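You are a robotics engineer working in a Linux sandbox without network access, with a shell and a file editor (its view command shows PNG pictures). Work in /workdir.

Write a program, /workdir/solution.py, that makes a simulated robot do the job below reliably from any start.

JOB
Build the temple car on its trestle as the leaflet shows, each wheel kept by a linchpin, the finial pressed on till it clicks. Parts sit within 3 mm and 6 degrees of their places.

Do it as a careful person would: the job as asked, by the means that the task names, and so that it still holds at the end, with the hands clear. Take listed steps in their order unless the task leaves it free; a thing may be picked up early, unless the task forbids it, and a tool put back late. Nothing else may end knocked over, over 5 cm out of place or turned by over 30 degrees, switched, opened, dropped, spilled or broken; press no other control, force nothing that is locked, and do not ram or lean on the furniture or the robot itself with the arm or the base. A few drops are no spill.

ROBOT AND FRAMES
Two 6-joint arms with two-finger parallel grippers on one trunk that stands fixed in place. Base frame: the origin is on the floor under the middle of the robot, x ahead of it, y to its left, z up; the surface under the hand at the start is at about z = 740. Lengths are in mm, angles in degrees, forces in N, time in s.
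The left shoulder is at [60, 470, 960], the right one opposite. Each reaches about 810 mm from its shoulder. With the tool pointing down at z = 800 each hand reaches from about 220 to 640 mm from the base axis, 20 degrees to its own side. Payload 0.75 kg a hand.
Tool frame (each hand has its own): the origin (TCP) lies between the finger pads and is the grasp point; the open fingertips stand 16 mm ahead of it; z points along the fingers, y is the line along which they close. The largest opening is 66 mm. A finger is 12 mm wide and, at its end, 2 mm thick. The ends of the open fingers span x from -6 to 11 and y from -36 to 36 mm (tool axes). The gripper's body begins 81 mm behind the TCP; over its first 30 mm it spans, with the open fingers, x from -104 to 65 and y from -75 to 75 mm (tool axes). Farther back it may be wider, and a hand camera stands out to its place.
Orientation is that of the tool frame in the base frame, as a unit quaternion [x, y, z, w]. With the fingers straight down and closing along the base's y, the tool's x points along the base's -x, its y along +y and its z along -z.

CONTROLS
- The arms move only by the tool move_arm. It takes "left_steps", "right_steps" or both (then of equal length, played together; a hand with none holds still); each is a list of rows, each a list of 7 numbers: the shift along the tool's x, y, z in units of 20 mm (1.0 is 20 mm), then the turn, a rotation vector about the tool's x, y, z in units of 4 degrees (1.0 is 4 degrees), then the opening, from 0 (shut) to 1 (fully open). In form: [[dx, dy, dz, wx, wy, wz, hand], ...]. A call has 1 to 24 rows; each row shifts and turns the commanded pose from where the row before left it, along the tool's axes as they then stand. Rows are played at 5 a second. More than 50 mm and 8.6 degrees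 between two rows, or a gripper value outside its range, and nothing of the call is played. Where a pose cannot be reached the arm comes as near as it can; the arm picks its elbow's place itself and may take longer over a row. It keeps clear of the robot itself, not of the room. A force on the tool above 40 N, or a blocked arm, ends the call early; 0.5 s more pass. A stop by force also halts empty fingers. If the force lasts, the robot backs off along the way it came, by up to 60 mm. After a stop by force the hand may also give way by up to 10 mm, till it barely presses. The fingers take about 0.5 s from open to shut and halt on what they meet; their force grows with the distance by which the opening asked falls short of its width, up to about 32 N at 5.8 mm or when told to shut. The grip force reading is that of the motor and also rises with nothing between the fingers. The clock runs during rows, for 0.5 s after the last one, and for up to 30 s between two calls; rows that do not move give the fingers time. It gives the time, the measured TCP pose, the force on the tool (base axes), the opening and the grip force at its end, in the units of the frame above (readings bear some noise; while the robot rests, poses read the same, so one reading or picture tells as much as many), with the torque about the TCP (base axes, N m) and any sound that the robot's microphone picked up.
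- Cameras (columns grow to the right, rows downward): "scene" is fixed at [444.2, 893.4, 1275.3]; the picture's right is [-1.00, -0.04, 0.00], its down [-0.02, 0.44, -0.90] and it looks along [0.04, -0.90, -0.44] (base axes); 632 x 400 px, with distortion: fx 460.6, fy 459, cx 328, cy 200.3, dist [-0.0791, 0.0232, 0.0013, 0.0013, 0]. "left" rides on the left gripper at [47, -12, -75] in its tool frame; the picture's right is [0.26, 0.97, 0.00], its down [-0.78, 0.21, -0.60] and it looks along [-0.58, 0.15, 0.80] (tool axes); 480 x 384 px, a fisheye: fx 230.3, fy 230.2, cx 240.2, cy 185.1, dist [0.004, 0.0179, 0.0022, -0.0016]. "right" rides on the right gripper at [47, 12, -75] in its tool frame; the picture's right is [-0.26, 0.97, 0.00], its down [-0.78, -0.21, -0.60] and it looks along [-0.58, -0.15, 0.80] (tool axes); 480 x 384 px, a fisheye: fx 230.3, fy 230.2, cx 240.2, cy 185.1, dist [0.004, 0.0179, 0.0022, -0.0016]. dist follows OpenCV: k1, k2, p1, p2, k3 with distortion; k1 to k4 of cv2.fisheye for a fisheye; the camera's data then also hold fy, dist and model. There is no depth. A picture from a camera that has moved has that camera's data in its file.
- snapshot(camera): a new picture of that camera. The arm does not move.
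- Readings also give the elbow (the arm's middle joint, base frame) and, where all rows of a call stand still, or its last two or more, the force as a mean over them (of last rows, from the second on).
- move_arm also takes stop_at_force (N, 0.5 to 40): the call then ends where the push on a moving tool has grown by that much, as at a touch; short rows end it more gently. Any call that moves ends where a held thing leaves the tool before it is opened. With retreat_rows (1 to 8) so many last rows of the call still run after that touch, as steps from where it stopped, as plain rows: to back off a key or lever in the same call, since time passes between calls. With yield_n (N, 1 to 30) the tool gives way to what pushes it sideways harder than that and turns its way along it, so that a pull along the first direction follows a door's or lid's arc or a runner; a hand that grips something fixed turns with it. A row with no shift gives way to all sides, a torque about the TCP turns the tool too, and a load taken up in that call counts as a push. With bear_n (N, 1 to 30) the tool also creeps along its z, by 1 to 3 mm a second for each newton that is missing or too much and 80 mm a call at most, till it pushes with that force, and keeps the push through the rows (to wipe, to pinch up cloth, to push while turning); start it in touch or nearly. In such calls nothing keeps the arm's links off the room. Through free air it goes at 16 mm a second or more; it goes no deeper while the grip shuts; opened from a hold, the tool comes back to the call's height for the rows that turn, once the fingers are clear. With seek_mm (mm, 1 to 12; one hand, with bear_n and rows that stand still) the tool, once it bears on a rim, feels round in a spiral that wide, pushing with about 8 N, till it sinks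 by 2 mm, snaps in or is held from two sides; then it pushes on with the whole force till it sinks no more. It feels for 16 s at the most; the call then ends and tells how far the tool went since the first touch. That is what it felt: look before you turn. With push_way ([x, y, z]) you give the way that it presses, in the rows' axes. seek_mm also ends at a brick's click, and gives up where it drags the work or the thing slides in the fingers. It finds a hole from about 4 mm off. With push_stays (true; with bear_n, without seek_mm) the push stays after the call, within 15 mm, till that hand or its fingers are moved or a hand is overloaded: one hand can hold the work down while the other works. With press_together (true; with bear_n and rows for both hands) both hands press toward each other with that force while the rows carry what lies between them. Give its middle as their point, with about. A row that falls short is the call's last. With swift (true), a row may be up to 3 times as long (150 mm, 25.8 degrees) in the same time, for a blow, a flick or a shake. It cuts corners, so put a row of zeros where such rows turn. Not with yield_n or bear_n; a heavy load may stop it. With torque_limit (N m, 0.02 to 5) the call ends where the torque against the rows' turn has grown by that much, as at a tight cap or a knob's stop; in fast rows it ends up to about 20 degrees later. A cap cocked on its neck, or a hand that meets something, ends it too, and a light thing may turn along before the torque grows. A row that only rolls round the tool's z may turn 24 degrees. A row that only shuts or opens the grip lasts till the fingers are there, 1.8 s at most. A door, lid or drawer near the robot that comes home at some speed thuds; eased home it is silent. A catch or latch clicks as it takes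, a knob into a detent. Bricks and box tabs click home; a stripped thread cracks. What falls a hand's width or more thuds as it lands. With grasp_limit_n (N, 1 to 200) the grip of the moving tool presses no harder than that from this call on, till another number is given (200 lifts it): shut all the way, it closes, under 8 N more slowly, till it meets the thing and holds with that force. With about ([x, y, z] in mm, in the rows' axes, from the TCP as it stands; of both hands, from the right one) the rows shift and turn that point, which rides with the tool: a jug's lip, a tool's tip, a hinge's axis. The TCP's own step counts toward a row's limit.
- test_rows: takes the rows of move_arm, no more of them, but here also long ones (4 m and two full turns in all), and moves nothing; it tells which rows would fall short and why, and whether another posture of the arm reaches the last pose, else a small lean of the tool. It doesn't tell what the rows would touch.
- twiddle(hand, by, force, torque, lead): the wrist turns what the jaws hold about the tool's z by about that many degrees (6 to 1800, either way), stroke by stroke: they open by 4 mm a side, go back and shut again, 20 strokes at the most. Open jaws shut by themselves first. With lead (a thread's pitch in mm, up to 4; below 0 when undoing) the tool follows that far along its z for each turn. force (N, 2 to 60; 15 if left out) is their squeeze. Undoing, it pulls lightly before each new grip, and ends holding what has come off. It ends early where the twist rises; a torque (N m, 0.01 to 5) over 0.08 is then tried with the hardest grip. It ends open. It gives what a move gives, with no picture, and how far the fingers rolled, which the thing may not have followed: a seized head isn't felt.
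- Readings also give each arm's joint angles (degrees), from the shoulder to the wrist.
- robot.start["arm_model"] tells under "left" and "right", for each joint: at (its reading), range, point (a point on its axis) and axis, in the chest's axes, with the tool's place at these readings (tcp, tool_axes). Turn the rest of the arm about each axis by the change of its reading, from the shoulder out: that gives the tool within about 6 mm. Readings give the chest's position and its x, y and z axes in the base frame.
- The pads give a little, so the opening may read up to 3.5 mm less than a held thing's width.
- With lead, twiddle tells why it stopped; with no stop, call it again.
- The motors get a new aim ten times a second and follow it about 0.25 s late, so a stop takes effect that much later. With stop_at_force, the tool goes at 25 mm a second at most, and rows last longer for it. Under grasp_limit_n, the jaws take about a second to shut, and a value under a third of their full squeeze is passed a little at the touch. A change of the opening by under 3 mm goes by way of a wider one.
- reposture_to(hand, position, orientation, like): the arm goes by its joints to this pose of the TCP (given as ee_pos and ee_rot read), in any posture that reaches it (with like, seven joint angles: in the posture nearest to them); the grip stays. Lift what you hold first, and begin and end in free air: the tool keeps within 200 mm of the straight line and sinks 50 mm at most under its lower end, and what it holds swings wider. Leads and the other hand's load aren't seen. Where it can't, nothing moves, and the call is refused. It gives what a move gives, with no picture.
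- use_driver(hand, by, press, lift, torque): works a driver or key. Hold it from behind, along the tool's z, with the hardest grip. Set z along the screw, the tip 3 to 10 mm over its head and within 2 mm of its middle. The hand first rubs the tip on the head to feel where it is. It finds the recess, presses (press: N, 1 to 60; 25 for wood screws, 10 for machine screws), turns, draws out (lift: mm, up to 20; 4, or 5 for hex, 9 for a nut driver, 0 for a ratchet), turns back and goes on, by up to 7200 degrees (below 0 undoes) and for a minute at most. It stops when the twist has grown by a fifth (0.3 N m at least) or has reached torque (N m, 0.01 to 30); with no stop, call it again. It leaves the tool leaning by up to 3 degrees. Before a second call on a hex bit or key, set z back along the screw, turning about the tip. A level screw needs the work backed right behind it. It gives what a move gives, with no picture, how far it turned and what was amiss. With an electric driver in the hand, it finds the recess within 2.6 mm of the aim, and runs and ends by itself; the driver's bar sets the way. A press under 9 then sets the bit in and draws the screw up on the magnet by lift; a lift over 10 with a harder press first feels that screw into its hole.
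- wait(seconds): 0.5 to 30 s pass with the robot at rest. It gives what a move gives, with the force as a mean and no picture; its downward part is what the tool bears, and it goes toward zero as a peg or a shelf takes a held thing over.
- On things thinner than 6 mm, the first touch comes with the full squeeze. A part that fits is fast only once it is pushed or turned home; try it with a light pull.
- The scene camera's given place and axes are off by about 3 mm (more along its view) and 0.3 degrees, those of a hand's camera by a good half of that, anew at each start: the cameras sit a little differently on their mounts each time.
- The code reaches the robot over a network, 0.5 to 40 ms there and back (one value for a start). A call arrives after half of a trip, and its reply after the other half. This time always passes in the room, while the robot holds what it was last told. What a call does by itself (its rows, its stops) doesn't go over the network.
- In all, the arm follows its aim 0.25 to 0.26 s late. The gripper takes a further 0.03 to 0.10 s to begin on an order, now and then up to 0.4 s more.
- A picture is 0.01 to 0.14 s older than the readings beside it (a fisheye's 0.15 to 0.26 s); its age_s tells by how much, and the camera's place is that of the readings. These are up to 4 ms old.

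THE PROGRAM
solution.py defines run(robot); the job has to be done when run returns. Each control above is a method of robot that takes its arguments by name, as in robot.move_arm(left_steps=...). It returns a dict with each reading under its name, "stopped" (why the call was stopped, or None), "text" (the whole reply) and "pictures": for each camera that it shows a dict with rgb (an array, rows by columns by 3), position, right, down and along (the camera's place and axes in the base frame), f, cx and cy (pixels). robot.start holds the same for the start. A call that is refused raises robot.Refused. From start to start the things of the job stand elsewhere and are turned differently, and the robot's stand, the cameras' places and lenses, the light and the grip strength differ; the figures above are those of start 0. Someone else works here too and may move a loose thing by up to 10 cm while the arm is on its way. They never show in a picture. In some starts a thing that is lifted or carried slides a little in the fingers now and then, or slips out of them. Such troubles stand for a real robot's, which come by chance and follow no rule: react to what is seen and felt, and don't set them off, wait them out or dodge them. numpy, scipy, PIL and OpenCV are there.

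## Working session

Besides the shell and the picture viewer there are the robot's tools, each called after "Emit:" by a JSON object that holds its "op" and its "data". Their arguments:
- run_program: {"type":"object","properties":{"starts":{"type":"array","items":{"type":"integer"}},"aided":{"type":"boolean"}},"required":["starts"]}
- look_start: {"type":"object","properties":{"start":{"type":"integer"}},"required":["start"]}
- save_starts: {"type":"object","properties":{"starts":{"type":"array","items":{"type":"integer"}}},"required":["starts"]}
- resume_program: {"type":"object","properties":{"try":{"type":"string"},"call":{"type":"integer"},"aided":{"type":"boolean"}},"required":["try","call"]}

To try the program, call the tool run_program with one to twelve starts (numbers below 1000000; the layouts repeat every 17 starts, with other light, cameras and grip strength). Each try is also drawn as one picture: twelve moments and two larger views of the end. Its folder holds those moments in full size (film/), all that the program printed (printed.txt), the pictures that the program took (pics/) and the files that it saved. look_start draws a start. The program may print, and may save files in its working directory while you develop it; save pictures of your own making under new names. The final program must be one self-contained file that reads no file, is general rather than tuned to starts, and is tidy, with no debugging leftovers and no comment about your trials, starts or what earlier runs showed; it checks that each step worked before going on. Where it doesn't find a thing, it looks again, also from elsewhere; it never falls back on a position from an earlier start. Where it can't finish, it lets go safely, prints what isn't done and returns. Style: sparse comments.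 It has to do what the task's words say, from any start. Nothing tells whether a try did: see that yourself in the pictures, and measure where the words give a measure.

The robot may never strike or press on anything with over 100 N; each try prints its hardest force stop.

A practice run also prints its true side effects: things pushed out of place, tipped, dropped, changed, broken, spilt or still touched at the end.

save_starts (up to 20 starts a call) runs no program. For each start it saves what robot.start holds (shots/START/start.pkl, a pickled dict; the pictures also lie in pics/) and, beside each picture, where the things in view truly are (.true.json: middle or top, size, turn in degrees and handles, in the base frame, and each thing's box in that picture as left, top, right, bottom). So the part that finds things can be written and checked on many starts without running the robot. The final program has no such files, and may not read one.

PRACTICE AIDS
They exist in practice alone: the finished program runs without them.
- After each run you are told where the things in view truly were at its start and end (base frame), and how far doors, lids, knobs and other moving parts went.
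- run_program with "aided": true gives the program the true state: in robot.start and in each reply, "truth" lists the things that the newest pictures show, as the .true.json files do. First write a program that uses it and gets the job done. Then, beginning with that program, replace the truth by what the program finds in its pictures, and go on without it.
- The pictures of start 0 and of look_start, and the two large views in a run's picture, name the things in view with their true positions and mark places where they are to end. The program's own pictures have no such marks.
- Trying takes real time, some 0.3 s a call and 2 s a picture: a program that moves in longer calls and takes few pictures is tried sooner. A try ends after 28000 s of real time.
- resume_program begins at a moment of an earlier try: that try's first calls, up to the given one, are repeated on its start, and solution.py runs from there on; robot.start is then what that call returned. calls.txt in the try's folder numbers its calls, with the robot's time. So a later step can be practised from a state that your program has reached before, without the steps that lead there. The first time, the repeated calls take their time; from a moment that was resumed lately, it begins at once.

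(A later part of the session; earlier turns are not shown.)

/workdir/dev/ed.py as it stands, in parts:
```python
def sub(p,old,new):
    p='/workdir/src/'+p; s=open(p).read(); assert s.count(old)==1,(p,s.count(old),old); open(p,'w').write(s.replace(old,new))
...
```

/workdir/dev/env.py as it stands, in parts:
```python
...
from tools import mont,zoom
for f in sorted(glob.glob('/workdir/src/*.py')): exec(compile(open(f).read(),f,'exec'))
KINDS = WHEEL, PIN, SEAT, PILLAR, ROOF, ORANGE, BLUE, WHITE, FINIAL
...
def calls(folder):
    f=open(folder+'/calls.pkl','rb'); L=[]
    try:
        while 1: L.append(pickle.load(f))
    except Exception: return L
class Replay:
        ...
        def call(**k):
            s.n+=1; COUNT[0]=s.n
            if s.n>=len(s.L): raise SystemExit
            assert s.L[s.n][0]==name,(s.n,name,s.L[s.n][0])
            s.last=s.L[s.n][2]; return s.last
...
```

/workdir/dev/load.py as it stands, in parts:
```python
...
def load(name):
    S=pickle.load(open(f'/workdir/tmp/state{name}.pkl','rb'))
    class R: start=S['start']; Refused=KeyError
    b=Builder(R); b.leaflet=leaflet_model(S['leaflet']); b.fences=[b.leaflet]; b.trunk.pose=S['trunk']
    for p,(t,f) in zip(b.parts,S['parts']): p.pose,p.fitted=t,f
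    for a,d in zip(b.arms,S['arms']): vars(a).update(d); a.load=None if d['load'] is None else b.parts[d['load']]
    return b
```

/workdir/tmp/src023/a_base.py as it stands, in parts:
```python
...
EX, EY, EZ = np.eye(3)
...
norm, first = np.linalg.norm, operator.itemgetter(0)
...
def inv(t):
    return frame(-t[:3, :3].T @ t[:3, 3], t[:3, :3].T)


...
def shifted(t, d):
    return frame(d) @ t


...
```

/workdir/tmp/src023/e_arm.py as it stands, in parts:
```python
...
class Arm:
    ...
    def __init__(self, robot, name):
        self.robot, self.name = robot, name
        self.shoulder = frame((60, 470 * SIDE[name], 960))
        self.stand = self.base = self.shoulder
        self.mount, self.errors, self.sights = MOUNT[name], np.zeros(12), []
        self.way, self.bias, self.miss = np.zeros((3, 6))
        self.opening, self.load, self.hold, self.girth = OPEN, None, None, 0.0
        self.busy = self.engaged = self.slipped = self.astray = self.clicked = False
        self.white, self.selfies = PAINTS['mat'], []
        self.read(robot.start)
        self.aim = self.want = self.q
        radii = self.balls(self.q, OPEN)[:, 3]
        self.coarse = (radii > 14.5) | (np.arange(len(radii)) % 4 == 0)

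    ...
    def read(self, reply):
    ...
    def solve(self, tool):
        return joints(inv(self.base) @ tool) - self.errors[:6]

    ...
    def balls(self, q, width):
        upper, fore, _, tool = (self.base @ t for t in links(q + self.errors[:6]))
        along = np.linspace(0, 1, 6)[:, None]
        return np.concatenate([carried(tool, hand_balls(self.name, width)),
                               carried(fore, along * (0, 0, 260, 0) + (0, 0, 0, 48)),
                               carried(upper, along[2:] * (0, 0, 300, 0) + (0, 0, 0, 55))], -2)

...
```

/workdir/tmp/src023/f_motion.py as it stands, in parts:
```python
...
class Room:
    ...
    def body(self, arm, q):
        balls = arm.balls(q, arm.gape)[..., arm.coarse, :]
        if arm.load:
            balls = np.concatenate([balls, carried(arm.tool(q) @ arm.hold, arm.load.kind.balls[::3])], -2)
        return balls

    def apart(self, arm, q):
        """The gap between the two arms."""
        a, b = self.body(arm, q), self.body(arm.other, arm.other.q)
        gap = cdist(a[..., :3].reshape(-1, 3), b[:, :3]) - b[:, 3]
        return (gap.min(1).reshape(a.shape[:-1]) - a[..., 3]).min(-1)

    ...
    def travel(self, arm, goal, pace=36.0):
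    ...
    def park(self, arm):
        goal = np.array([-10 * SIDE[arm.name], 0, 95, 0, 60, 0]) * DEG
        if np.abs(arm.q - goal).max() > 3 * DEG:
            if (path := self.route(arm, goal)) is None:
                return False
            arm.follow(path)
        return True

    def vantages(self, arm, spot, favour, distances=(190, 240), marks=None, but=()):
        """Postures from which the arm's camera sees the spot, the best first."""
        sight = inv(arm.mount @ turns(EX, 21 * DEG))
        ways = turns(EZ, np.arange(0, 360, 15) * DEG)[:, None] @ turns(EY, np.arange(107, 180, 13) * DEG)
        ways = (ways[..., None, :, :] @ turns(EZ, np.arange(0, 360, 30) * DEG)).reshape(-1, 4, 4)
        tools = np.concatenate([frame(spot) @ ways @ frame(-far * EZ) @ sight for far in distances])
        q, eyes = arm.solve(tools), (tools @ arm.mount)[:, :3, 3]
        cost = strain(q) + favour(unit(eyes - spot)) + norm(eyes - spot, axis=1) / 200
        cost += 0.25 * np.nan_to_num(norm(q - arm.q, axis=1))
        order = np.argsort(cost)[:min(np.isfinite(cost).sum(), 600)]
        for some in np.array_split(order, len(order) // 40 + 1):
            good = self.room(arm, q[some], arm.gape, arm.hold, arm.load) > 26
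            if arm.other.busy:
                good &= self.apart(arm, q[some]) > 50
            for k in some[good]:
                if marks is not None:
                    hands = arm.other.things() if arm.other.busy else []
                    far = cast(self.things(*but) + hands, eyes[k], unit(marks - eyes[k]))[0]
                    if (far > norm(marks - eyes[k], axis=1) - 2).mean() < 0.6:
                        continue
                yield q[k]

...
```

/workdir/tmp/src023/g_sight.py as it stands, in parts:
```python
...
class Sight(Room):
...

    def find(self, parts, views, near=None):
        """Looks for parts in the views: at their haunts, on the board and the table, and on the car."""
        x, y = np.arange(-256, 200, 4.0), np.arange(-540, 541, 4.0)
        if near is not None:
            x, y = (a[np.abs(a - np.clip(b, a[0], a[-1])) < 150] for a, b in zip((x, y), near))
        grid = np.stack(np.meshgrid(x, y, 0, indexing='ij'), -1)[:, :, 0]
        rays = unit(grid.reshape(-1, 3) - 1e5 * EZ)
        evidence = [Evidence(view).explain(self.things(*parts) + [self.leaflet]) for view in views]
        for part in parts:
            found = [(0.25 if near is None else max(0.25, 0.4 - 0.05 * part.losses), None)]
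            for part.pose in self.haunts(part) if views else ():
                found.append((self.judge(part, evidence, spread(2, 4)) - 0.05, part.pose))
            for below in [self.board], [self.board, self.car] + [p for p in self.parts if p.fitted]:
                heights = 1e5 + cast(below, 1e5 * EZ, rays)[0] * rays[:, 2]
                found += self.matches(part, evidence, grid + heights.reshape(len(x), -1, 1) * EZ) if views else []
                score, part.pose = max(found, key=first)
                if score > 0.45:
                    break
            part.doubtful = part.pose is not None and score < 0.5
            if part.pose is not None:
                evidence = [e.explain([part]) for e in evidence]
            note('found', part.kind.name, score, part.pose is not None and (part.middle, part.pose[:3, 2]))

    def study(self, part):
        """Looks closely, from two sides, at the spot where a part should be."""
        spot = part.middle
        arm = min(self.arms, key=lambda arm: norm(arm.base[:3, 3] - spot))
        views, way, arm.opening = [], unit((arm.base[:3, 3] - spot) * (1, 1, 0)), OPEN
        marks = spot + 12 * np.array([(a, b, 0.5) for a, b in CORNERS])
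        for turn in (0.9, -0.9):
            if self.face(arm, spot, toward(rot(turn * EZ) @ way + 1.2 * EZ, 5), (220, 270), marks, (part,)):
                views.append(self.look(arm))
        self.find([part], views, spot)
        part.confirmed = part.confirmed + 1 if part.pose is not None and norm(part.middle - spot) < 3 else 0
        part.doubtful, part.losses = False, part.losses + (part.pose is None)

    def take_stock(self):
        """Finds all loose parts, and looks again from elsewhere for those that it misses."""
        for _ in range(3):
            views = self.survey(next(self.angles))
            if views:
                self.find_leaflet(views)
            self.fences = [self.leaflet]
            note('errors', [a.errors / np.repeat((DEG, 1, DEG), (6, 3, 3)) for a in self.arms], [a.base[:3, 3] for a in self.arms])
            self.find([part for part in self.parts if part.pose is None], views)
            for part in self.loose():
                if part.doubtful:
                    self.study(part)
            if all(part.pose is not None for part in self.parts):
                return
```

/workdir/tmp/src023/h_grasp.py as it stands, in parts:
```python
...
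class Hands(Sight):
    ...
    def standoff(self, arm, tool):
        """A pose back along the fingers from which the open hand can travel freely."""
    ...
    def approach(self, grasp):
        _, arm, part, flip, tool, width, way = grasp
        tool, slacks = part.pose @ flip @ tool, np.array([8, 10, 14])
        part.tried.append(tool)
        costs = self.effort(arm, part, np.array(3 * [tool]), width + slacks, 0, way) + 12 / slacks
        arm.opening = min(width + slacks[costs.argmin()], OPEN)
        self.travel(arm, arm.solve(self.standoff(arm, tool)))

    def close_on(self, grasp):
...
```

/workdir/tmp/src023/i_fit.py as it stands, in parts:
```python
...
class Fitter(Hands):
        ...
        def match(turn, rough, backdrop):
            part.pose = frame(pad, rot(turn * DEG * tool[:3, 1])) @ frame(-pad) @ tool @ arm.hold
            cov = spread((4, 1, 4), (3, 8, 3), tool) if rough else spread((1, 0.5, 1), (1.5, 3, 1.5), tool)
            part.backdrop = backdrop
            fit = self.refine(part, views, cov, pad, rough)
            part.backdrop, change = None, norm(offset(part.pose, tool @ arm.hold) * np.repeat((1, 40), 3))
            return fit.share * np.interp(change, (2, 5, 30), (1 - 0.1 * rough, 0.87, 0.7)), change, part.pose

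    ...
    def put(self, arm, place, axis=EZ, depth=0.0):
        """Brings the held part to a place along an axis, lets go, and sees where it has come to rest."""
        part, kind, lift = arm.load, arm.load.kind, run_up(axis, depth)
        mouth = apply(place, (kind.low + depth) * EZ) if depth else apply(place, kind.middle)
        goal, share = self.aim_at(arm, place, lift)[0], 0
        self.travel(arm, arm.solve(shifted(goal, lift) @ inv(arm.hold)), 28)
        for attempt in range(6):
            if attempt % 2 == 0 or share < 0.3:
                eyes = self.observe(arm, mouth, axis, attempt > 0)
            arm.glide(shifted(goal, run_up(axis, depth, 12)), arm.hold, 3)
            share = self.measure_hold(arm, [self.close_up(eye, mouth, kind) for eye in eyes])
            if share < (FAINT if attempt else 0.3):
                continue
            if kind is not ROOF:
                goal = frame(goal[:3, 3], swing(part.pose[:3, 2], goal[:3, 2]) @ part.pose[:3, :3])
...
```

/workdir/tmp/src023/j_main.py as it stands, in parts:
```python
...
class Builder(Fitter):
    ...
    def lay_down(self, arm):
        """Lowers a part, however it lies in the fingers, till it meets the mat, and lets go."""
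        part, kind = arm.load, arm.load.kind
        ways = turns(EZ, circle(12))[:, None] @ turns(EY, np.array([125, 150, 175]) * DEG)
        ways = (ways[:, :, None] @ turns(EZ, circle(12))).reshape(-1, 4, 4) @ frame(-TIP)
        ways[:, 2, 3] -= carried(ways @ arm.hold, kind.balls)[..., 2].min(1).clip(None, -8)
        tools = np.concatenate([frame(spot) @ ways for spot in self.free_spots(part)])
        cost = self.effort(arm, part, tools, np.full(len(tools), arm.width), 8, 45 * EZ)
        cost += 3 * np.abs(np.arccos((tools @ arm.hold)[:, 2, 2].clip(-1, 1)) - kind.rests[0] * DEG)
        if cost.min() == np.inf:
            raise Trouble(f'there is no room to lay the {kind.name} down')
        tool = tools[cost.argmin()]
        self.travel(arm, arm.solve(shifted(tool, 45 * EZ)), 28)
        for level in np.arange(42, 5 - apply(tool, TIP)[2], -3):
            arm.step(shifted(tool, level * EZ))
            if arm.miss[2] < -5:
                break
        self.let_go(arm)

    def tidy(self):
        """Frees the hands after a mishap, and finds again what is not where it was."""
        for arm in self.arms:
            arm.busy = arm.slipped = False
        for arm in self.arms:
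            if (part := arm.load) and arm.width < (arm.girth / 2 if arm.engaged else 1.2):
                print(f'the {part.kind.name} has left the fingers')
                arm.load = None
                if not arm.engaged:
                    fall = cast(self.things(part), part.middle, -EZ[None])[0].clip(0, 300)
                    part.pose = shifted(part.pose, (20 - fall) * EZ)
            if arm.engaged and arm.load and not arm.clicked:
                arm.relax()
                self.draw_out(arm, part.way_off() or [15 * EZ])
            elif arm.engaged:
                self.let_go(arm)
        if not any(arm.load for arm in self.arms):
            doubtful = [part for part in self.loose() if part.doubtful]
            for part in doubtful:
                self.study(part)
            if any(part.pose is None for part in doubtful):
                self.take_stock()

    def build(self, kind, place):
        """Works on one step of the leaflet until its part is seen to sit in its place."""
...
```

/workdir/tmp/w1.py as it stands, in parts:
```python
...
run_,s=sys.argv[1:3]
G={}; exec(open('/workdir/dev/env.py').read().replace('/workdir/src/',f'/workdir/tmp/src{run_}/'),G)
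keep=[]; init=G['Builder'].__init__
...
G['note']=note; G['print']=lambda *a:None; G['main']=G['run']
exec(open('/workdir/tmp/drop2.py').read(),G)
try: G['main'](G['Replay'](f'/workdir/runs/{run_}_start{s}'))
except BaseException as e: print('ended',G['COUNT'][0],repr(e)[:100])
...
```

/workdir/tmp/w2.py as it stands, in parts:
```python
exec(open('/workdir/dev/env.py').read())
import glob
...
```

```bash
cd /workdir && cat > tmp/w3.py <<'EOF'
import pickle,sys,numpy as np
np.set_printoptions(precision=2,suppress=True,linewidth=200)
s,a,b,h=sys.argv[1],int(sys.argv[2]),int(sys.argv[3]),sys.argv[4]
f=open(f'/workdir/runs/023_start{s}/calls.pkl','rb')
for n in range(b+1):
    c=pickle.load(f); r=c[2]
    if n>=a and h+'_force' in r: print(n,np.array(r[h+'_joint angles']),np.array(r[h+'_force']),np.array(r[h+'_moment']),r[h+'_width'],np.array(r[h+'_ee_pos']),r['text'][:50].replace('\n',' '))
EOF
python tmp/w3.py 151 278 290 right; python tmp/w3.py 145 206 216 left
```

```text
278 [ 40.   51.2   0.   66.4  30.7  50.5 107.2] [-8.3 -7.2  1.9] [ 0.1  -0.16 -0.13] 56.0 [459.9 -32.1 785.9] clock: 380.6 left_ee_pos: [398.5, -14.3, 830.5] le
279 [ 40.4  52.    0.   64.8  30.2  51.  108. ] [-9.1 -7.5  1.4] [ 0.12 -0.13 -0.1 ] 56.0 [460.3 -26.4 785.8] clock: 381.4 left_ee_pos: [398.5, -14.3, 830.6] le
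280 [ 40.8  52.6   0.   63.7  29.9  51.3 108.8] [-8.1 -8.7  1.5] [ 0.2  -0.17 -0.09] 56.0 [459.9 -22.  785.8] clock: 382.1 left_ee_pos: [398.5, -14.3, 830.6] le
281 [ 40.9  52.6   0.   63.6  29.6  51.2 109.3] [-5.1 -6.6  3.3] [0.07 0.25 0.17] 56.0 [460.7 -22.  785.5] clock: 382.8 left_ee_pos: [398.8, -13.9, 830.5] le
282 [ 40.9  52.8   0.   63.3  29.3  51.2 109.5] [-10.2 -12.8   3.6] [0.32 0.   0.13] 56.0 [461.3 -21.2 785. ] clock: 383.6 left_ee_pos: [399.1, -13.5, 830.3] le
283 [ 41.   52.9   0.   63.1  29.1  51.3 109.6] [-11.2 -15.    3. ] [ 0.46 -0.05  0.18] 56.0 [461.4 -21.  784.9] clock: 384.3 left_ee_pos: [399.2, -13.3, 830.3] le
284 [ 41.   52.9   0.   63.   29.   51.3 109.7] [-11.4 -15.7   3.8] [0.45 0.   0.23] 56.0 [461.5 -20.8 784.9] clock: 385.0 left_ee_pos: [399.3, -13.1, 830.2] le
285 [ 41.   52.9   0.   62.9  29.   51.3 109.7] [ -6.1 -12.3   3.3] [ 0.39 -0.01  0.34] 56.0 [461.7 -20.4 785. ] clock: 385.7 left_ee_pos: [399.3, -13.0, 830.2] le
286 [ 41.1  53.    0.   62.7  28.8  51.5 109.8] [ -9.1 -14.3  -2.1] [ 0.46 -0.1   0.21] 56.0 [461.7 -20.2 785.3] clock: 386.7 left_ee_pos: [399.7, -12.9, 830.5] le
287 [ 41.1  53.    0.   62.7  28.8  51.5 109.8] [ -5.9 -10.4  -3.8] [ 0.38 -0.22  0.22] 56.0 [461.7 -20.  785.4] clock: 387.6 left_ee_pos: [399.7, -12.8, 830.6] le
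288 [ 41.1  53.    0.   62.7  28.8  51.6 109.8] [ 1.2 -5.  -6.9] [ 0.4  -0.03  0.2 ] 56.0 [461.6 -20.  785.6] clock: 388.5 left_ee_pos: [399.8, -12.8, 830.7] le
289 [ 41.1  53.    0.   62.7  28.8  51.6 109.5] [-1.5 -2.2 -1.1] [0.02 0.11 0.09] 56.0 [461.6 -20.  785.7] clock: 389.4 left_ee_pos: [399.8, -12.9, 830.9] le
290 [ 41.1  53.    0.   62.7  28.7  51.2 109.5] [ 4.   2.9 -0.3] [-0.03  0.17  0.17] 64.0 [462.8 -20.  785.8] clock: 390.4 left_ee_pos: [399.7, -12.9, 830.8] le
206 [ 39.6  51.8   0.   64.6  32.   51.1 112.5] [-9.5  7.1  2.1] [-0.13 -0.15  0.1 ] 56.0 [465.6  27.4 791.2] clock: 257.9 left_ee_pos: [465.6, 27.4, 791.2] lef
207 [ 40.2  52.3   0.   63.4  31.2  51.2 113.7] [-9.1  8.2  0.6] [-0.13 -0.11  0.1 ] 56.0 [466.   22.1 791.4] clock: 258.6 left_ee_pos: [466.0, 22.1, 791.4] lef
208 [ 40.5  52.7   0.   62.7  30.9  51.3 114.4] [-9.2  8.3  1.2] [-0.11 -0.12  0.1 ] 56.0 [465.8  19.1 791.4] clock: 259.4 left_ee_pos: [465.8, 19.1, 791.4] lef
209 [ 40.6  53.1   0.   61.7  30.6  51.7 114.6] [-10.5  10.6   3.4] [-0.21 -0.12 -0.01] 56.0 [466.5  17.3 791.4] clock: 260.1 left_ee_pos: [466.5, 17.3, 791.4] lef
210 [ 40.6  53.4   0.   61.3  30.4  52.1 114.8] [-7.7 10.4  2.9] [-0.26  0.02 -0.06] 56.0 [466.6  16.9 791.1] clock: 260.8 left_ee_pos: [466.6, 16.9, 791.1] lef
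211 [ 40.6  53.8   0.   60.5  30.3  52.9 114.8] [-10.7  14.3   3.2] [-0.4  -0.1  -0.11] 56.0 [466.6  16.2 790.7] clock: 261.6 left_ee_pos: [466.6, 16.2, 790.7] lef
212 [ 40.6  54.    0.   60.2  30.3  53.2 114.9] [-13.   16.1   4.6] [-0.47 -0.08 -0.13] 56.0 [466.7  16.  790.6] clock: 262.3 left_ee_pos: [466.7, 16.0, 790.6] lef
213 [ 40.6  54.    0.   60.1  30.3  53.1 114.9] [-3.5  9.1  4.1] [-0.19  0.21 -0.49] 56.0 [466.9  15.7 790.6] clock: 263.0 left_ee_pos: [466.9, 15.7, 790.6] lef
214 [ 40.6  54.    0.   60.1  30.3  53.  114.9] [-4.7  8.7  1.1] [-0.42  0.05 -0.31] 56.0 [467.1  15.4 790.7] clock: 264.0 left_ee_pos: [467.1, 15.4, 790.7] lef
215 [ 40.6  53.9   0.   60.3  30.2  52.8 115.1] [ 7.6 -1.2 -0.7] [-0.29  0.33 -0.49] 56.0 [467.1  15.4 790.8] clock: 264.9 left_ee_pos: [467.1, 15.4, 790.8] lef
216 [ 40.6  53.9   0.   60.3  30.2  52.8 114.9] [-8.3  8.1 -0.7] [-0.29 -0.11 -0.04] 56.0 [467.   15.4 790.9] clock: 265.8 left_ee_pos: [467.0, 15.4, 790.9] lef
```

```bash
cd /workdir && cat > dev/bumps.py <<'EOF'
# the idle arm's reading moves while the other arm is commanded
import pickle,sys,glob,re,numpy as np
np.set_printoptions(precision=1,suppress=True,linewidth=200)
for d in sorted(x for r in sys.argv[1:] for x in glob.glob(f'/workdir/runs/{r}_*')):
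    L=[(int(m[1]),m[2]) for l in open(d+'/printed.txt') if (m:=re.match(r'(\d+) == (.*?\])',l))]
    f=open(d+'/calls.pkl','rb'); n=-1; P={}; idle={'left':0,'right':0}; ref={}; E={}
    while True:
        try: c=pickle.load(f); n+=1
        except Exception: break
        r=c[2]
        if not isinstance(r,dict) or 'left_ee_pos' not in r: continue
        for h in idle:
            p=np.array(r[h+'_ee_pos'])
            if h+'_steps' in c[1] or c[1].get('hand')==h: idle[h]=0
            else: idle[h]+=1
            if idle[h]==2: ref[h]=(n,p)
            if idle[h]>2 and np.linalg.norm(p-P[h])>0.25:
                e=E.setdefault((h,ref[h][0]),[n,n,0]); e[1]=n; e[2]=max(e[2],np.linalg.norm(p-ref[h][1]))
            P[h]=p
    for (h,_),(a,b,m) in E.items():
        if m>0.5: print(d[-12:],h,a,b,round(m,1),([w for k,w in L if k<=a] or [''])[-1])
EOF
python dev/bumps.py 021 023 | head -60
```

```text
021_start112 left 25 25 0.6 
021_start112 right 47 51 0.8 wheel [48.0 63.2 31.8]
021_start112 right 79 79 0.8 wheel [48.0 63.2 31.8]
021_start112 left 111 115 1.3 wheel [48.0 -63.2 31.8]
021_start112 left 131 142 1.9 wheel [48.0 -63.2 31.8]
021_start112 right 165 168 1.7 wheel [-48.0 63.2 31.8]
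021_start112 right 185 192 1.4 wheel [-48.0 63.2 31.8]
021_start112 left 246 270 1.7 wheel [-48.0 -63.2 31.8]
021_start112 right 288 296 1.4 linchpin [48.0 82.0 18.4]
021_start112 left 340 343 1.7 linchpin [48.0 -82.0 18.4]
021_start112 left 347 371 2.9 linchpin [48.0 -82.0 18.4]
021_start112 right 390 390 1.4 linchpin [-48.0 82.0 18.4]
021_start112 left 426 438 1.7 linchpin [-48.0 -82.0 18.4]
021_start112 left 462 462 1.0 linchpin [-48.0 -82.0 18.4]
021_start112 right 491 513 2.5 lotus seat [0.0 0.0 62.0]
021_start112 right 536 550 2.0 pillar [38.0 38.0 51.0]
021_start112 left 570 570 0.9 pillar [38.0 -38.0 51.0]
021_start112 left 595 595 0.6 pillar [38.0 -38.0 51.0]
021_start112 right 639 649 1.8 pillar [-38.0 38.0 51.0]
021_start112 right 720 722 1.3 roof [0.0 0.0 130.3]
021_start112 right 730 749 1.2 roof [0.0 0.0 130.3]
021_start112 left 778 790 2.2 orange dome [0.0 0.0 154.3]
021_start112 left 833 836 0.9 blue dome [0.0 0.0 172.3]
021_start112 left 908 943 2.6 white dome [0.0 0.0 189.3]
021_start113 right 79 79 1.4 wheel [48.0 63.2 31.8]
021_start113 left 93 97 2.8 wheel [48.0 -63.2 31.8]
021_start113 left 102 106 1.1 wheel [48.0 -63.2 31.8]
021_start113 right 139 139 0.6 wheel [-48.0 63.2 31.8]
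021_start113 right 153 163 1.6 wheel [-48.0 63.2 31.8]
021_start113 left 215 240 1.6 wheel [-48.0 -63.2 31.8]
021_start113 right 255 255 0.7 linchpin [48.0 82.0 18.4]
021_start113 right 264 286 3.0 linchpin [48.0 82.0 18.4]
021_start113 left 302 302 1.2 linchpin [48.0 -82.0 18.4]
021_start113 left 313 321 1.6 linchpin [48.0 -82.0 18.4]
021_start113 right 353 353 1.5 linchpin [-48.0 82.0 18.4]
021_start113 right 362 367 1.4 linchpin [-48.0 82.0 18.4]
021_start113 left 398 398 0.6 linchpin [-48.0 -82.0 18.4]
021_start113 right 453 458 1.4 lotus seat [0.0 0.0 62.0]
021_start113 right 487 487 1.5 lotus seat [0.0 0.0 62.0]
021_start113 right 523 523 0.9 lotus seat [0.0 0.0 62.0]
021_start113 right 539 544 0.7 lotus seat [0.0 0.0 62.0]
021_start113 right 564 580 2.2 pillar [38.0 38.0 51.0]
021_start113 left 603 603 0.9 pillar [38.0 -38.0 51.0]
021_start113 left 610 610 0.5 pillar [38.0 -38.0 51.0]
021_start113 right 648 648 1.1 pillar [-38.0 38.0 51.0]
021_start113 left 699 699 1.0 pillar [-38.0 -38.0 51.0]
021_start113 right 746 746 1.0 roof [0.0 0.0 130.3]
021_start113 right 775 775 0.8 roof [0.0 0.0 130.3]
021_start113 left 799 814 1.5 orange dome [0.0 0.0 154.3]
021_start113 left 879 879 1.6 blue dome [0.0 0.0 172.3]
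021_start113 right 900 905 0.9 white dome [0.0 0.0 189.3]
021_start113 right 926 934 1.8 white dome [0.0 0.0 189.3]
021_start113 left 982 982 1.2 finial [0.0 0.0 211.3]
021_start114 right 65 77 1.5 wheel [48.0 63.2 31.8]
021_start114 left 109 109 1.6 wheel [48.0 -63.2 31.8]
021_start114 left 119 130 1.7 wheel [48.0 -63.2 31.8]
021_start114 right 151 164 2.4 wheel [-48.0 63.2 31.8]
021_start114 right 174 197 2.5 wheel [-48.0 63.2 31.8]
021_start114 left 207 220 1.9 wheel [-48.0 -63.2 31.8]
021_start114 left 229 243 2.5 wheel [-48.0 -63.2 31.8]Traceback (most recent call last):
  File "/workdir/dev/bumps.py", line 21, in <module>
    if m>0.5: print(d[-12:],h,a,b,round(m,1),([w for k,w in L if k<=a] or [''])[-1])
              ~~~~~^^^^^^^^^^^^^^^^^^^^^^^^^^^^^^^^^^^^^^^^^^^^^^^^^^^^^^^^^^^^^^^^^
BrokenPipeError: [Errno 32] Broken pipe
```

```bash
cd /workdir && cat > dev/aparts.py <<'EOF'
import sys,pickle,numpy as np
run_,s,script,steps=sys.argv[1:5]
G={}; exec(open('/workdir/dev/env.py').read().replace('/workdir/src/',f'/workdir/tmp/src{run_}/'),G)
keep=[]; init=G['Builder'].__init__
def new(b,r): init(b,r); keep.append(b)
G['Builder'].__init__=new; G['sketch']=lambda *a:None
low=[999,0]; call=G['Arm'].call; last=[None]
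def c2(arm,control,**k):
    call(arm,control,**k); b=keep[0]
    A,B=(a.balls(a.q,a.gape) for a in b.arms)
    g=min(b.apart(arm,arm.q),(G['cdist'](A[:,:3],B[:,:3])-A[:,3:]-B[:,3]).min())
    if g<low[0]: low[:]=g,G['COUNT'][0]
G['Arm'].call=c2
def note(*a):
    b=keep[0]
    if str(a[0]).startswith('   in'): last[0]=a
    if str(a[0]) in('JAM','placed'):
        print(s,G['COUNT'][0],a[0],a[1],'apart %.0f at %d'%tuple(low),last[0][2].round(1),last[0][4].round(1),flush=True); low[0]=999
    if sum(p.fitted for p in b.parts)>=int(steps): raise SystemExit
G['note']=note; G['print']=lambda *a:None; G['main']=G['run']
if script!='-': exec(open(script).read(),G)
try: G['main'](G['Replay'](f'/workdir/runs/{run_}_start{s}'))
except BaseException as e: pass
EOF
(for s in 151 145 149; do timeout 280 python dev/aparts.py 023 $s tmp/drop2.py 4; done > tmp/w1a.txt 2>&1 &) ; (for s in 150 146 148; do timeout 180 python dev/aparts.py 023 $s tmp/drop2.py 4; done) 2>&1 | tail -20; sleep 30; cat tmp/w1a.txt
```

```text
150 79 placed wheel apart 49 at 72 [0.  0.4 0.2] [ 0.3 -0.8  1.1]
150 132 placed wheel apart 14 at 123 [ 0.2 -0.2 -0.1] [-0.5  0.8  0.9]
150 185 placed wheel apart 40 at 177 [-0.  -1.  -0.4] [ 0.3 -1.4  1.9]
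150 253 placed wheel apart -4 at 243 [ 1.1 -1.8 -1. ] [-3.7  4.8  3.2]
146 78 placed wheel apart 28 at 5 [ 0.2 -0.  -0. ] [-0.9 -0.6  0.9]
146 132 placed wheel apart 12 at 122 [-0.2  0.9 -0.6] [0.9 2.3 2.8]
146 190 placed wheel apart 5 at 179 [-0.4  0.2 -0.4] [-0.3 -0.8  1.4]
146 236 JAM wheel apart -6 at 236 [ 1.2 -2.2 -0.4] [-1.   7.6  4.2]
146 276 JAM wheel apart -5 at 237 [ 0.8 -2.2 -0.7] [-1.   7.2  4.1]
146 325 placed wheel apart -5 at 277 [0.3 0.2 0.2] [-1.4  3.4  2.3]
148 81 placed wheel apart 7 at 69 [-0.4  0.3 -0.4] [-0.3 -1.6  2.1]
148 132 placed wheel apart 10 at 123 [-0.6 -0.5  0.3] [0.2 0.8 1.8]
148 189 placed wheel apart 5 at 178 [-0.4 -0.4 -0.2] [ 0.4 -2.   0.6]
148 268 placed wheel apart -5 at 255 [ 1.  -1.2  0.3] [-3.   4.7  2. ]
151 74 placed wheel apart 39 at 5 [0.1 0.  0.6] [-0.7  0.2 -1.3]
151 139 placed wheel apart 8 at 129 [-0.1 -0.5 -0.1] [-1.  -1.4  1.9]
151 188 placed wheel apart 15 at 181 [-0.1 -0.2  0.2] [0.2 1.6 2.9]
151 239 placed wheel apart 19 at 190 [ 0.2  0.5 -0.1] [-0.8 -1.3  0.8]
151 300 placed wheel apart -5 at 288 [ 1.5 -1.7 -0.2] [-3.8  5.8  4.7]
145 75 placed wheel apart 30 at 65 [0.1 0.7 0.3] [-0.6 -0.5  1.5]
145 127 placed wheel apart 14 at 119 [-0.1  0.4 -0.4] [0.8 0.1 1.7]
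145 173 JAM wheel apart -5 at 171 [ 1.4  2.1 -0.6] [-2.6 -5.6  1.7]
145 227 placed wheel apart -5 at 214 [ 1.2  1.  -0.7] [-3.9 -5.5  3.1]
145 281 placed wheel apart 6 at 270 [ 0.3 -0.2 -0.3] [1.  1.2 1. ]
149 80 placed wheel apart 41 at 3 [ 0.1  0.4 -0.3] [-0.1 -2.3  4. ]
149 126 placed orange dome apart 66 at 124 [-0.3  0.5 -0.1] [-0.1 -1.4 -0.2]
149 177 placed wheel apart 7 at 170 [-0.1 -0.2  0.2] [0.6 1.3 2.8]
149 230 placed wheel apart 10 at 221 [0.2 0.7 0.1] [-0.7 -1.   2.4]
149 287 placed wheel apart -5 at 277 [ 0.9 -1.5 -0.4] [-0.8  3.3  3.1]
```

```bash
cd /workdir && cat > dev/aparts.py <<'EOF'
# replays a dev run and lists the spans of calls in which the two arms are within 15 mm
import sys,pickle,numpy as np
run_,s,script=sys.argv[1:4]
G={}; exec(open('/workdir/dev/env.py').read().replace('/workdir/src/',f'/workdir/tmp/src{run_}/'),G)
keep=[]; init=G['Builder'].__init__
def new(b,r): init(b,r); keep.append(b)
G['Builder'].__init__=new; G['sketch']=lambda *a:None
low=[]; call=G['Arm'].call
def c2(arm,control,**k):
    call(arm,control,**k); b=keep[0]
    A,B=(a.balls(a.q,a.gape) for a in b.arms)
    g=min(b.apart(arm,arm.q),(G['cdist'](A[:,:3],B[:,:3])-A[:,3:]-B[:,3]).min())
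    if g<15:
        f=sys._getframe(); N=[]
        while f: N.append(f.f_code.co_name); f=f.f_back
        low.append((g,G['COUNT'][0],arm.load and arm.load.kind.name,'<'.join(N[2:N.index('build') if 'build' in N else 7])))
    elif low: print(s,'%.0f'%min(low)[0],*min(low)[1:],flush=True); low.clear()
G['Arm'].call=c2
G['note']=G['print']=lambda *a:None; G['main']=G['run']
if script!='-': exec(open(script).read(),G)
try: G['main'](G['Replay'](f'/workdir/runs/{run_}_start{s}'))
except BaseException as e: pass
print(s,'end',G['COUNT'][0])
EOF
(for s in 151 145; do timeout 280 python dev/aparts.py 023 $s tmp/drop2.py; done > tmp/w1a.txt 2>&1 &) ; (for s in 140 143; do timeout 280 python dev/aparts.py 023 $s tmp/drop2.py; done) 2>&1 | tail -30; cat tmp/w1a.txt | head -30; grep -n "busy" src/*.py | cut -c1-140
```

```text
140 end 1095
143 -2 165 wheel step<insert<put<deliver
143 -5 836 None settle<grip<close_on<hand_over<deliver
143 end 1065
151 8 129 None settle<grip<let_go<put<deliver
151 -5 288 wheel step<insert<put<deliver
151 -4 290 None settle<grip<let_go<put<deliver
151 end 1085
145 14 119 None relax<let_go<put<deliver
145 -5 171 wheel step<insert<put<deliver
145 -5 214 wheel step<insert<put<deliver
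145 6 270 None relax<let_go<put<deliver
145 14 275 None step<glide<let_go<put<deliver
145 -6 853 None settle<grip<close_on<hand_over<deliver
145 end 1077
src/e_arm.py:83:        self.busy = self.engaged = self.slipped = self.astray = self.clicked = False
src/f_motion.py:75:        if path is None and not arm.other.busy:
src/f_motion.py:104:            if arm.other.busy:
src/f_motion.py:108:                    hands = arm.other.things() if arm.other.busy else []
src/h_grasp.py:143:        arm.load, arm.busy, arm.astray, arm.engaged = None, False, False, True
src/i_fit.py:45:        arm.busy, arm.other.opening = True, OPEN
src/j_main.py:113:        giver.busy = True
src/j_main.py:162:            arm.busy = arm.slipped = False
src/j_main.py:209:            arm.busy = arm.slipped = False
```

```bash
cd /workdir && cat dev/ed.py && python - <<'EOF'
exec(open('dev/ed.py').read())
import re
def rep(f,a,b):
    s=open('src/'+f).read(); assert s.count(a)==1,(f,a,s.count(a)); open('src/'+f,'w').write(s.replace(a,b))
rep('e_arm.py',"self.aim = self.want = self.q\n","self.aim = self.want = self.bound = self.q\n")
rep('f_motion.py','''    def apart(self, arm, q):
        """The gap between the two arms."""
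        a, b = self.body(arm, q), self.body(arm.other, arm.other.q)''','''    def apart(self, arm, q, other=None):
        """The gap between the two arms."""
        a, b = self.body(arm, q), self.body(arm.other, arm.other.q if other is None else other)''')
rep('f_motion.py','''                good &= self.apart(arm, q[some]) > 50
''','''                good &= (self.apart(arm, q[some]) > 50) & (self.apart(arm, q[some], arm.other.bound) > 28)
''')
rep('f_motion.py','''    def vantages(''','''    def claim(self, arm, tool):
        """Keeps the other arm away from a pose for which this one is bound."""
        arm.bound = arm.solve(tool)
        if not arm.other.busy and self.apart(arm, arm.bound) < 28:
            self.park(arm.other)

    def vantages(''')
rep('h_grasp.py','''        self.travel(arm, arm.solve(self.standoff(arm, tool)))
''','''        self.claim(arm, tool)
        self.travel(arm, arm.solve(self.standoff(arm, tool)))
''')
rep('i_fit.py','''        self.travel(arm, arm.solve(shifted(goal, lift) @ inv(arm.hold)), 28)
''','''        self.claim(arm, goal @ inv(arm.hold))
        self.travel(arm, arm.solve(shifted(goal, lift) @ inv(arm.hold)), 28)
''')
rep('j_main.py','''        self.travel(arm, arm.solve(shifted(tool, 45 * EZ)), 28)
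''','''        self.claim(arm, tool)
        self.travel(arm, arm.solve(shifted(tool, 45 * EZ)), 28)
''')
EOF
cat tmp/c1.py | head -30; cat tmp/drop2.py; dev/log.sh 023 149 | grep -n -i -E "white|drop" | head -30 | cut -c1-170
```

```text
def sub(p,old,new):
    p='/workdir/src/'+p; s=open(p).read(); assert s.count(old)==1,(p,s.count(old),old); open(p,'w').write(s.replace(old,new))
def between(p,a,b,new):
    p='/workdir/src/'+p; s=open(p).read(); i=s.index(a); j=s.index(b,i+1) if b else len(s); open(p,'w').write(s[:i]+new+s[j:])
exec(open('/workdir/dev/fake.py').read())
sketch=lambda *a:None
_n=note
def note(*a):
    if not str(a[0]).startswith(('   ','  close','found')): _n(*a)
t=time.time(); run(Fake(int(sys.argv[1]))); print('cpu',time.time()-t)

_main=main
def main(robot):
    seed=int(abs(robot.start['left_force'][0]*1000+robot.start['right_force'][1]*100+robot.start['left_ee_pos'][0]*10+robot.start['right_force'][2]*10)); rng=np.random.default_rng(seed)
    todo=sorted(rng.choice(18,3,replace=False,p=unit(np.r_[[.5]*8,1,[.4]*4,1,1,1,1,1])**2).tolist())
    print('PLAN',[(k,STEPS[k][0].name) for k in todo]); travel=Room.travel
    def f(w,arm,goal,pace=36.):
        n=sum(p.fitted for p in w.parts)
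        if arm.load and n in todo and arm.load.kind is STEPS[n][0] and w.apart(arm,goal)>15 and (path:=w.route(arm,goal)) is not None:
            todo.remove(n); L=np.r_[0,np.cumsum(norm(np.diff(path,axis=0),axis=1))]; u=np.interp(rng.uniform(0.05,0.95)*L[-1],L,range(len(L))); k=int(u)
            arm.follow(np.vstack([path[:k+1],path[k]+(u-k)*(path[k+1]-path[k])]),pace); note('DROP',arm.load.kind.name,arm.load.middle)
            o=min(1,(arm.width+10)/66)
            arm.call(arm.robot.move_arm,**{arm.name+'_steps':[[0]*6+[o]]*3+[[0]*7]*3}); arm.settle()
        elif arm.load and n in todo and not arm.other.busy and w.apart(arm,goal)<=15: w.park(arm.other); return f(w,arm,goal,pace) if w.apart(arm,goal)>15 else travel(w,arm,goal,pace)
        travel(w,arm,goal,pace)
    Room.travel=f
    _main(robot)
1:PLAN [(1, 'wheel'), (15, 'blue dome'), (16, 'white dome')]
88:845 DROP blue dome [48.8 -96.6 217.4]
97:907 == white dome [0.0 0.0 189.3] right 2.89 17.89 tilt -136.00 [165.7 -160.6 -7.0] 1050.60
98:910 before grasp white dome [-0.3 -0.7 -0.1 0.4 -0.4 0.0] 0.73 75.62
101:923 DROP white dome [128.6 -216.3 58.7]
104:the white dome has left the fingers
```

```bash
cd /workdir && awk '/DROP white/{p=1} p' runs/023_start149/printed.txt | grep -v errors | head -14 | cut -c1-150; ls runs/023_start149/film | head -20; ls runs/023_start149/pics | wc -l
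```

```text
923 DROP white dome [128.6 -216.3 58.7]
925 TROUBLE
a part has slipped in the right hand
the white dome has left the fingers
929 found white dome 0.40 False
949 leaflet 24.76 [176.0 228.0 -18.0]
949 found white dome 0.25 False
969 leaflet 22.42 [172.0 244.0 -18.0]
969 found white dome 0.25 False
989 leaflet 24.08 [176.0 228.0 -18.0]
989 found white dome 0.25 False
1009 leaflet 24.06 [176.0 236.0 -18.0]
1009 found white dome 0.25 False
1029 leaflet 23.22 [176.0 228.0 -18.0]
00_0s.png
01_100s.png
02_213s.png
03_399s.png
04_755s.png
05_1034s.png
06_1419s.png
07_1959s.png
08_2700s.png
09_3167s.png
10_3699s.png
11_4113s.png
1496
```

View /workdir/runs/023_start149/film.png

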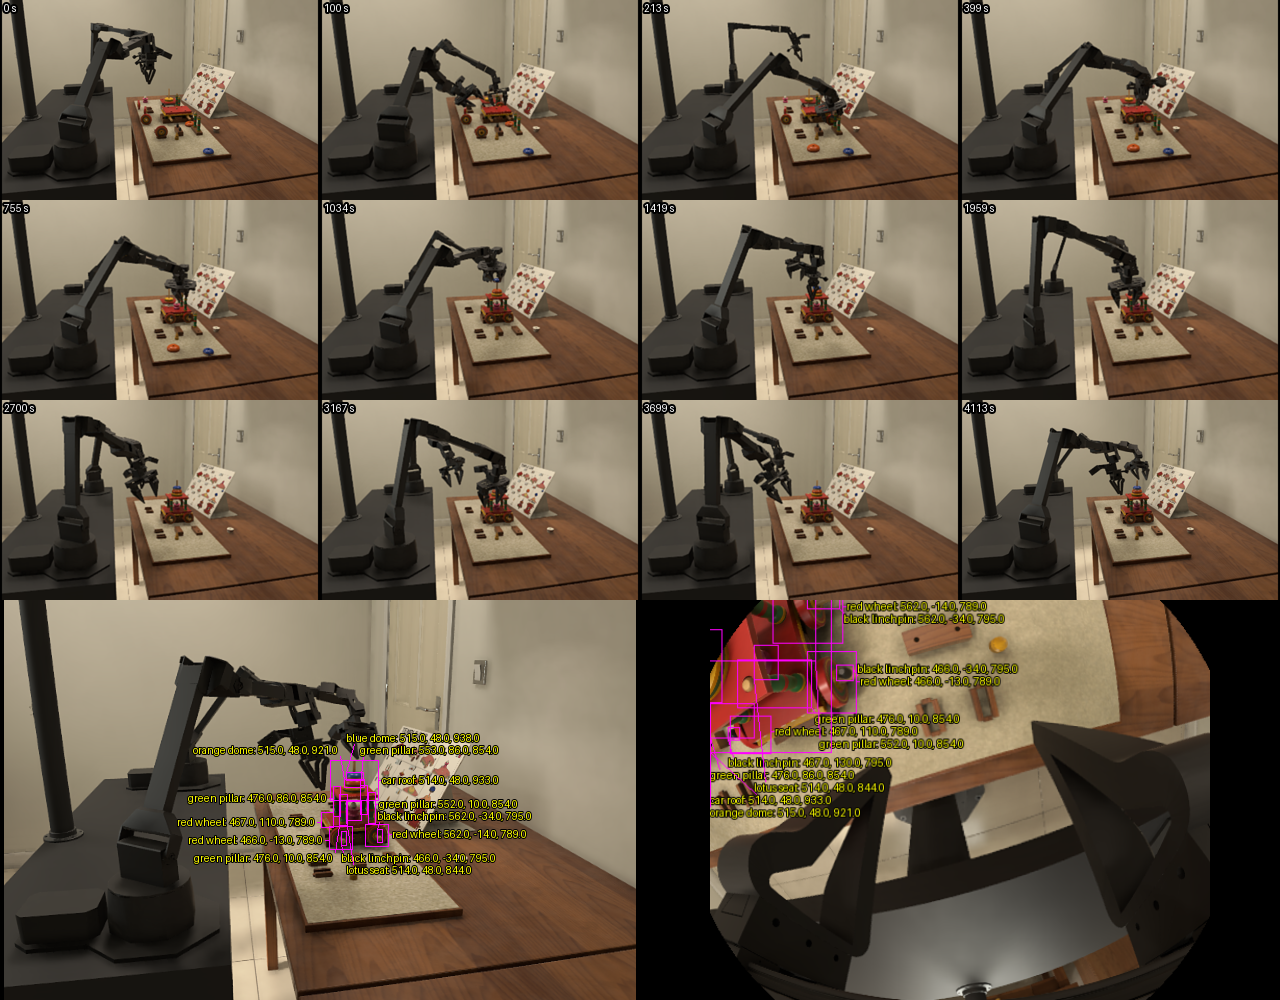

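```bash
cd /workdir && python - <<'EOF'
exec(open('dev/ed.py').read())
sub('g_sight.py',"""        x, y = np.arange(-256, 200, 4.0), np.arange(-540, 541, 4.0)
""","""        x, y = np.arange(-256, 320 if any(part.losses for part in parts) else 200, 4.0), np.arange(-540, 541, 4.0)
""")
sub('g_sight.py',"""            if all(part.pose is not None for part in self.parts):
                return
""","""            missing = [part for part in self.parts if part.pose is None]
            if not missing:
                return
            for part in missing:
                part.losses += 1
""")
sub('j_main.py',"""                else:
                    self.take_stock()
""","""                elif all(part.losses > 9 for part in self.parts if part.kind is kind and not part.fitted):
                    print(f'the {kind.name} is nowhere to be seen')
                    break
                else:
                    self.take_stock()
""")
EOF
grep -n "losses" src/*.py | cut -c1-160
cat > tmp/w4.py <<'EOF'
import sys,pickle
run_,s='023','149'
src=open('/workdir/dev/env.py').read().replace('/workdir/src/',f'/workdir/tmp/src{run_}/')
G={}; exec(src,G)
import textwrap,inspect
t=open('/workdir/src/g_sight.py').read(); i=t.index('    def find(self'); j=t.index('    def study(')
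exec(textwrap.dedent(t[i:j]),G); old=G['Sight'].find; new=G['find']
G['Sight'].find=lambda *a:(new if G['COUNT'][0]>925 else old)(*a)
G['sketch']=lambda *a:None; _n=G['note']
def note(*a):
    if G['COUNT'][0]>925 and a[0]!='errors':
        print(G['COUNT'][0],*map(G['_fmt'],a),flush=True)
        if a[0] in('==',) or G['COUNT'][0]>1000: raise SystemExit
G['note']=note; G['main']=G['run']
exec(open('/workdir/tmp/drop2.py').read(),G)
try: G['main'](G['Replay'](f'/workdir/runs/{run_}_start{s}'))
except BaseException as e: print('ended',G['COUNT'][0],repr(e)[:100])
EOF
(timeout 560 python tmp/w4.py > tmp/w4.txt 2>&1 &); awk '/DROP linchpin/{p=1} p' runs/023_start147/printed.txt | grep -v -E "errors|  in |close up" | head -40 | cut -c1-150
```

```text
src/c_models.py:86:        self.confirmed, self.losses, self.tried = 0, 0, []
src/g_sight.py:180:        x, y = np.arange(-256, 320 if any(part.losses for part in parts) else 200, 4.0), np.arange(-540, 541, 4.0)
src/g_sight.py:187:            found = [(0.25 if near is None else max(0.25, 0.4 - 0.05 * part.losses), None)]
src/g_sight.py:212:        part.doubtful, part.losses = False, part.losses + (part.pose is None)
src/g_sight.py:230:                part.losses += 1
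src/j_main.py:200:                elif all(part.losses > 9 for part in self.parts if part.kind is kind and not part.fitted):
292 DROP linchpin [-26.9 -194.5 63.0]
294 TROUBLE
a part has slipped in the right hand
the linchpin has left the fingers
298 found linchpin 0.84 ([-14.3 -203.8 4.9] [0.1 -1.0 0.1])
298 == linchpin [48.0 -82.0 18.4] right 3.67 3.27 tilt 36.00 [-35.0 -160.0 20.9] 366.40
301 before grasp linchpin [0.5 -0.2 0.0 -0.1 -0.0 -0.0] 1.00 34.80
309 gripped 11.60 10.60 [-0.1 0.4 0.6]
321   hold (0.60 0.54) [-0.2 -0.8 1.1 -0.9 0.2 0.0]
348 placed linchpin [0.2 0.1 1.1 -0.1 2.2 -0.0] 0.65
348 == linchpin [-48.0 82.0 18.4] left 2.43 2.03 tilt 12.00 [-35.0 160.0 20.9] 423.40
350 before grasp linchpin [-0.2 0.4 0.1 -0.0 -0.1 0.0] 1.00 34.66
358 gripped 11.60 10.60 [-0.3 0.7 -1.0]
371   hold (0.56 0.50) [0.3 0.3 1.2 0.8 -0.6 -0.0]
397 placed linchpin [0.1 -0.2 0.9 -0.3 -1.6 -0.0] 0.77
397 TROUBLE
the linchpin is out of reach
397 found linchpin 0.40 False
421 leaflet 24.39 [240.0 76.0 -18.0]
421 found linchpin 0.41 ([-58.3 -56.2 5.2] [-0.9 0.4 0.1])
426 found linchpin 0.40 ([28.2 -67.7 9.1] [-0.9 0.4 -0.1])
426 TROUBLE
the linchpin is out of reach
430 found linchpin 0.35 False
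450 leaflet 23.57 [236.0 84.0 -18.0]
450 found linchpin 0.90 ([-15.5 -204.0 5.1] [0.2 -1.0 0.1])
450 TROUBLE
the linchpin is out of reach
450 found linchpin 0.30 False
470 leaflet 23.96 [236.0 84.0 -18.0]
470 found linchpin 0.58 ([69.7 34.2 67.2] [-0.0 -1.0 0.1])
470 == linchpin [-48.0 -82.0 18.4] left 7.58 12.88 tilt 96.00 [69.7 34.2 67.2] 653.90
472 before grasp linchpin [-1.5 -0.1 -0.0 0.0 -0.0 -0.2] 0.10 5.25
472 TROUBLE
the linchpin is not where it was seen
476 found linchpin 0.32 ([-18.7 68.0 26.2] [0.9 -0.5 0.1])
476 == pillar [38.0 38.0 51.0] left 2.38 6.46 tilt 60.00 [55.0 155.0 48.0] 681.60
479 before grasp pillar [-0.4 -0.2 -0.1 -0.2 0.2 -0.0] 0.86 131.11
487 gripped 15.00 13.20 [0.1 0.5 0.5]
491 set down 4.58 [-100.0 285.0 8.9] [1.0 0.0 0.0]
```

```bash
cd /workdir && cat src/a_base.py; grep -c "out of reach" runs/02[013]_*/printed.txt | grep -v ":0"; grep -n "def clearance" -A22 src/b_shapes.py; cat tmp/w4.txt
```

```text
"""Builds the temple car with two arms, guided by edge models of the parts in the hand cameras."""
import collections
import copy
import functools
import itertools
import operator

import cv2
import numpy as np
from scipy.optimize import least_squares
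from scipy.spatial.distance import cdist
from scipy.spatial.transform import Rotation

EX, EY, EZ = np.eye(3)
DEG = np.pi / 180
SIDE = {'left': 1, 'right': -1}
CORNERS = [(1, 1), (1, -1), (-1, 1), (-1, -1)]
norm, first = np.linalg.norm, operator.itemgetter(0)


class Trouble(Exception):
    """A step did not work and has to be tried anew."""


def unit(v):
    v = np.asarray(v, float)
    return v / np.maximum(norm(v, axis=-1, keepdims=True), 1e-12)


def skew(v):
    return np.array([[0, -v[2], v[1]], [v[2], 0, -v[0]], [-v[1], v[0], 0]])


def rot(v):
    a = norm(v)
    if a < 1e-12:
        return np.eye(3)
    k = skew(np.asarray(v) / a)
    return np.eye(3) + np.sin(a) * k + (1 - np.cos(a)) * k @ k


def rotvec(m):
    return Rotation.from_matrix(m[:3, :3]).as_rotvec()


def angle(a, b):
    return np.arctan2(norm(skew(a) @ b), np.dot(a, b))


def swing(a, b):
    """The shortest turn that takes direction a to direction b."""
    axis = skew(a) @ b
    if norm(axis) < 1e-9:
        axis = skew(a) @ (EX if abs(a[0]) < 0.9 else EY)
    return rot(unit(axis) * angle(a, b))


def frame(p=(0, 0, 0), r=np.eye(3)):
    t = np.eye(4)
    t[:3, :3], t[:3, 3] = r, p
    return t


def inv(t):
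    return frame(-t[:3, :3].T @ t[:3, 3], t[:3, :3].T)


def apply(t, x):
    return np.asarray(x, float) @ t[:3, :3].T + t[:3, 3]


def turns(axis, angles):
    """Frames turned about one axis by each of the angles."""
    k, a = np.pad(skew(axis), (0, 1)), np.asarray(angles, float)[..., None, None]
    return np.eye(4) + np.sin(a) * k + (1 - np.cos(a)) * (k @ k)


def circle(count):
    return np.arange(count) * 2 * np.pi / count


def shifted(t, d):
    return frame(d) @ t


def nudged(t, d):
    """Shifts t by d[:3] and turns it about its own origin by d[3:], in the outer frame's axes."""
    return frame(t[:3, 3] + d[:3], rot(d[3:]) @ t[:3, :3])


def offset(a, b):
    """The nudge that takes b to a."""
    return np.r_[a[:3, 3] - b[:3, 3], rotvec(a[:3, :3] @ b[:3, :3].T)]


def spread(shift, turn, axes=np.eye(4)):
    """Covariance of a nudge from its deviations in mm and degrees along the axes of a frame."""
    root = np.kron(np.eye(2), axes[:3, :3]) * np.r_[np.ones(3) * shift, np.ones(3) * turn * DEG]
    return root @ root.T


runs/021_start115/printed.txt:1
runs/023_start142/printed.txt:30
runs/023_start147/printed.txt:26
161:def clearance(balls, things, most=30.0):
162-    """The least gap between each set of balls (x, y, z, radius) and the things."""
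163-    flat = balls.reshape(-1, 4)
164-    centres, reach = np.ascontiguousarray(flat[:, :3].T, np.float32), np.float32(flat[:, 3] + most)
165-    bounds, gap = np.vstack([centres - reach, -centres - reach]), np.full(len(flat), most)
166-    extent = bounds.min(1, initial=np.inf)
167-    for thing in things:
168-        for shape in thing.solids:
169-            at = thing.pose @ shape.at
170-            box = np.float32(apply(at, shape.corners))
171-            box = np.concatenate([box.max(0), -box.min(0)])
172-            if (extent < box).all():
173-                k = np.flatnonzero((bounds < box[:, None]).all(0))
174-                gap[k] = np.minimum(gap[k], shape.distance(apply(inv(at), flat[k, :3])) - flat[k, 3])
175-    return gap.reshape(balls.shape[:-1]).min(-1)
176-
177-
178-def shaded(paint, normal):
179-    return PALETTE[paint] * (0.68 + 0.32 * normal[..., 2:])
180-
181-
```

```bash
cd /workdir && grep -B4 -A4 "out of reach" runs/021_start115/printed.txt | cut -c1-150; python dev/state.py 023 147 tmp/drop2.py 397 TROUBLE; cat tmp/w4.txt
```

```text
82   close up left [-0.1 0.1 -0.0] 0.37 33.44 [-7.3 -30.9 132.7]
83   close up right [0.0 -0.1 -0.0] 0.67 13.24 [-195.8 -105.8 131.6]
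83 placed wheel [0.1 0.4 -0.3 0.2 -0.1 1.6] 0.72
83 TROUBLE
the orange dome is out of reach
88 found orange dome 1.10 ([48.8 -96.2 9.5] [-0.0 -0.0 1.0])
88 == orange dome [0.0 0.0 154.3] right 21.44 36.44 tilt 32.00 [48.8 -96.2 9.5] 144.90
90 before grasp orange dome [0.8 -0.1 0.3 -0.1 -0.4 -0.0] 0.71 134.18
101 gripped 52.36 50.50 [-0.7 -0.4 -0.9]
ended 397 SystemExit()
PLAN [(1, 'wheel'), (15, 'blue dome'), (16, 'white dome')]
a part has slipped in the right hand
the blue dome has left the fingers
a part has slipped in the right hand
the white dome has left the fingers
929 found white dome 0.40 False
```

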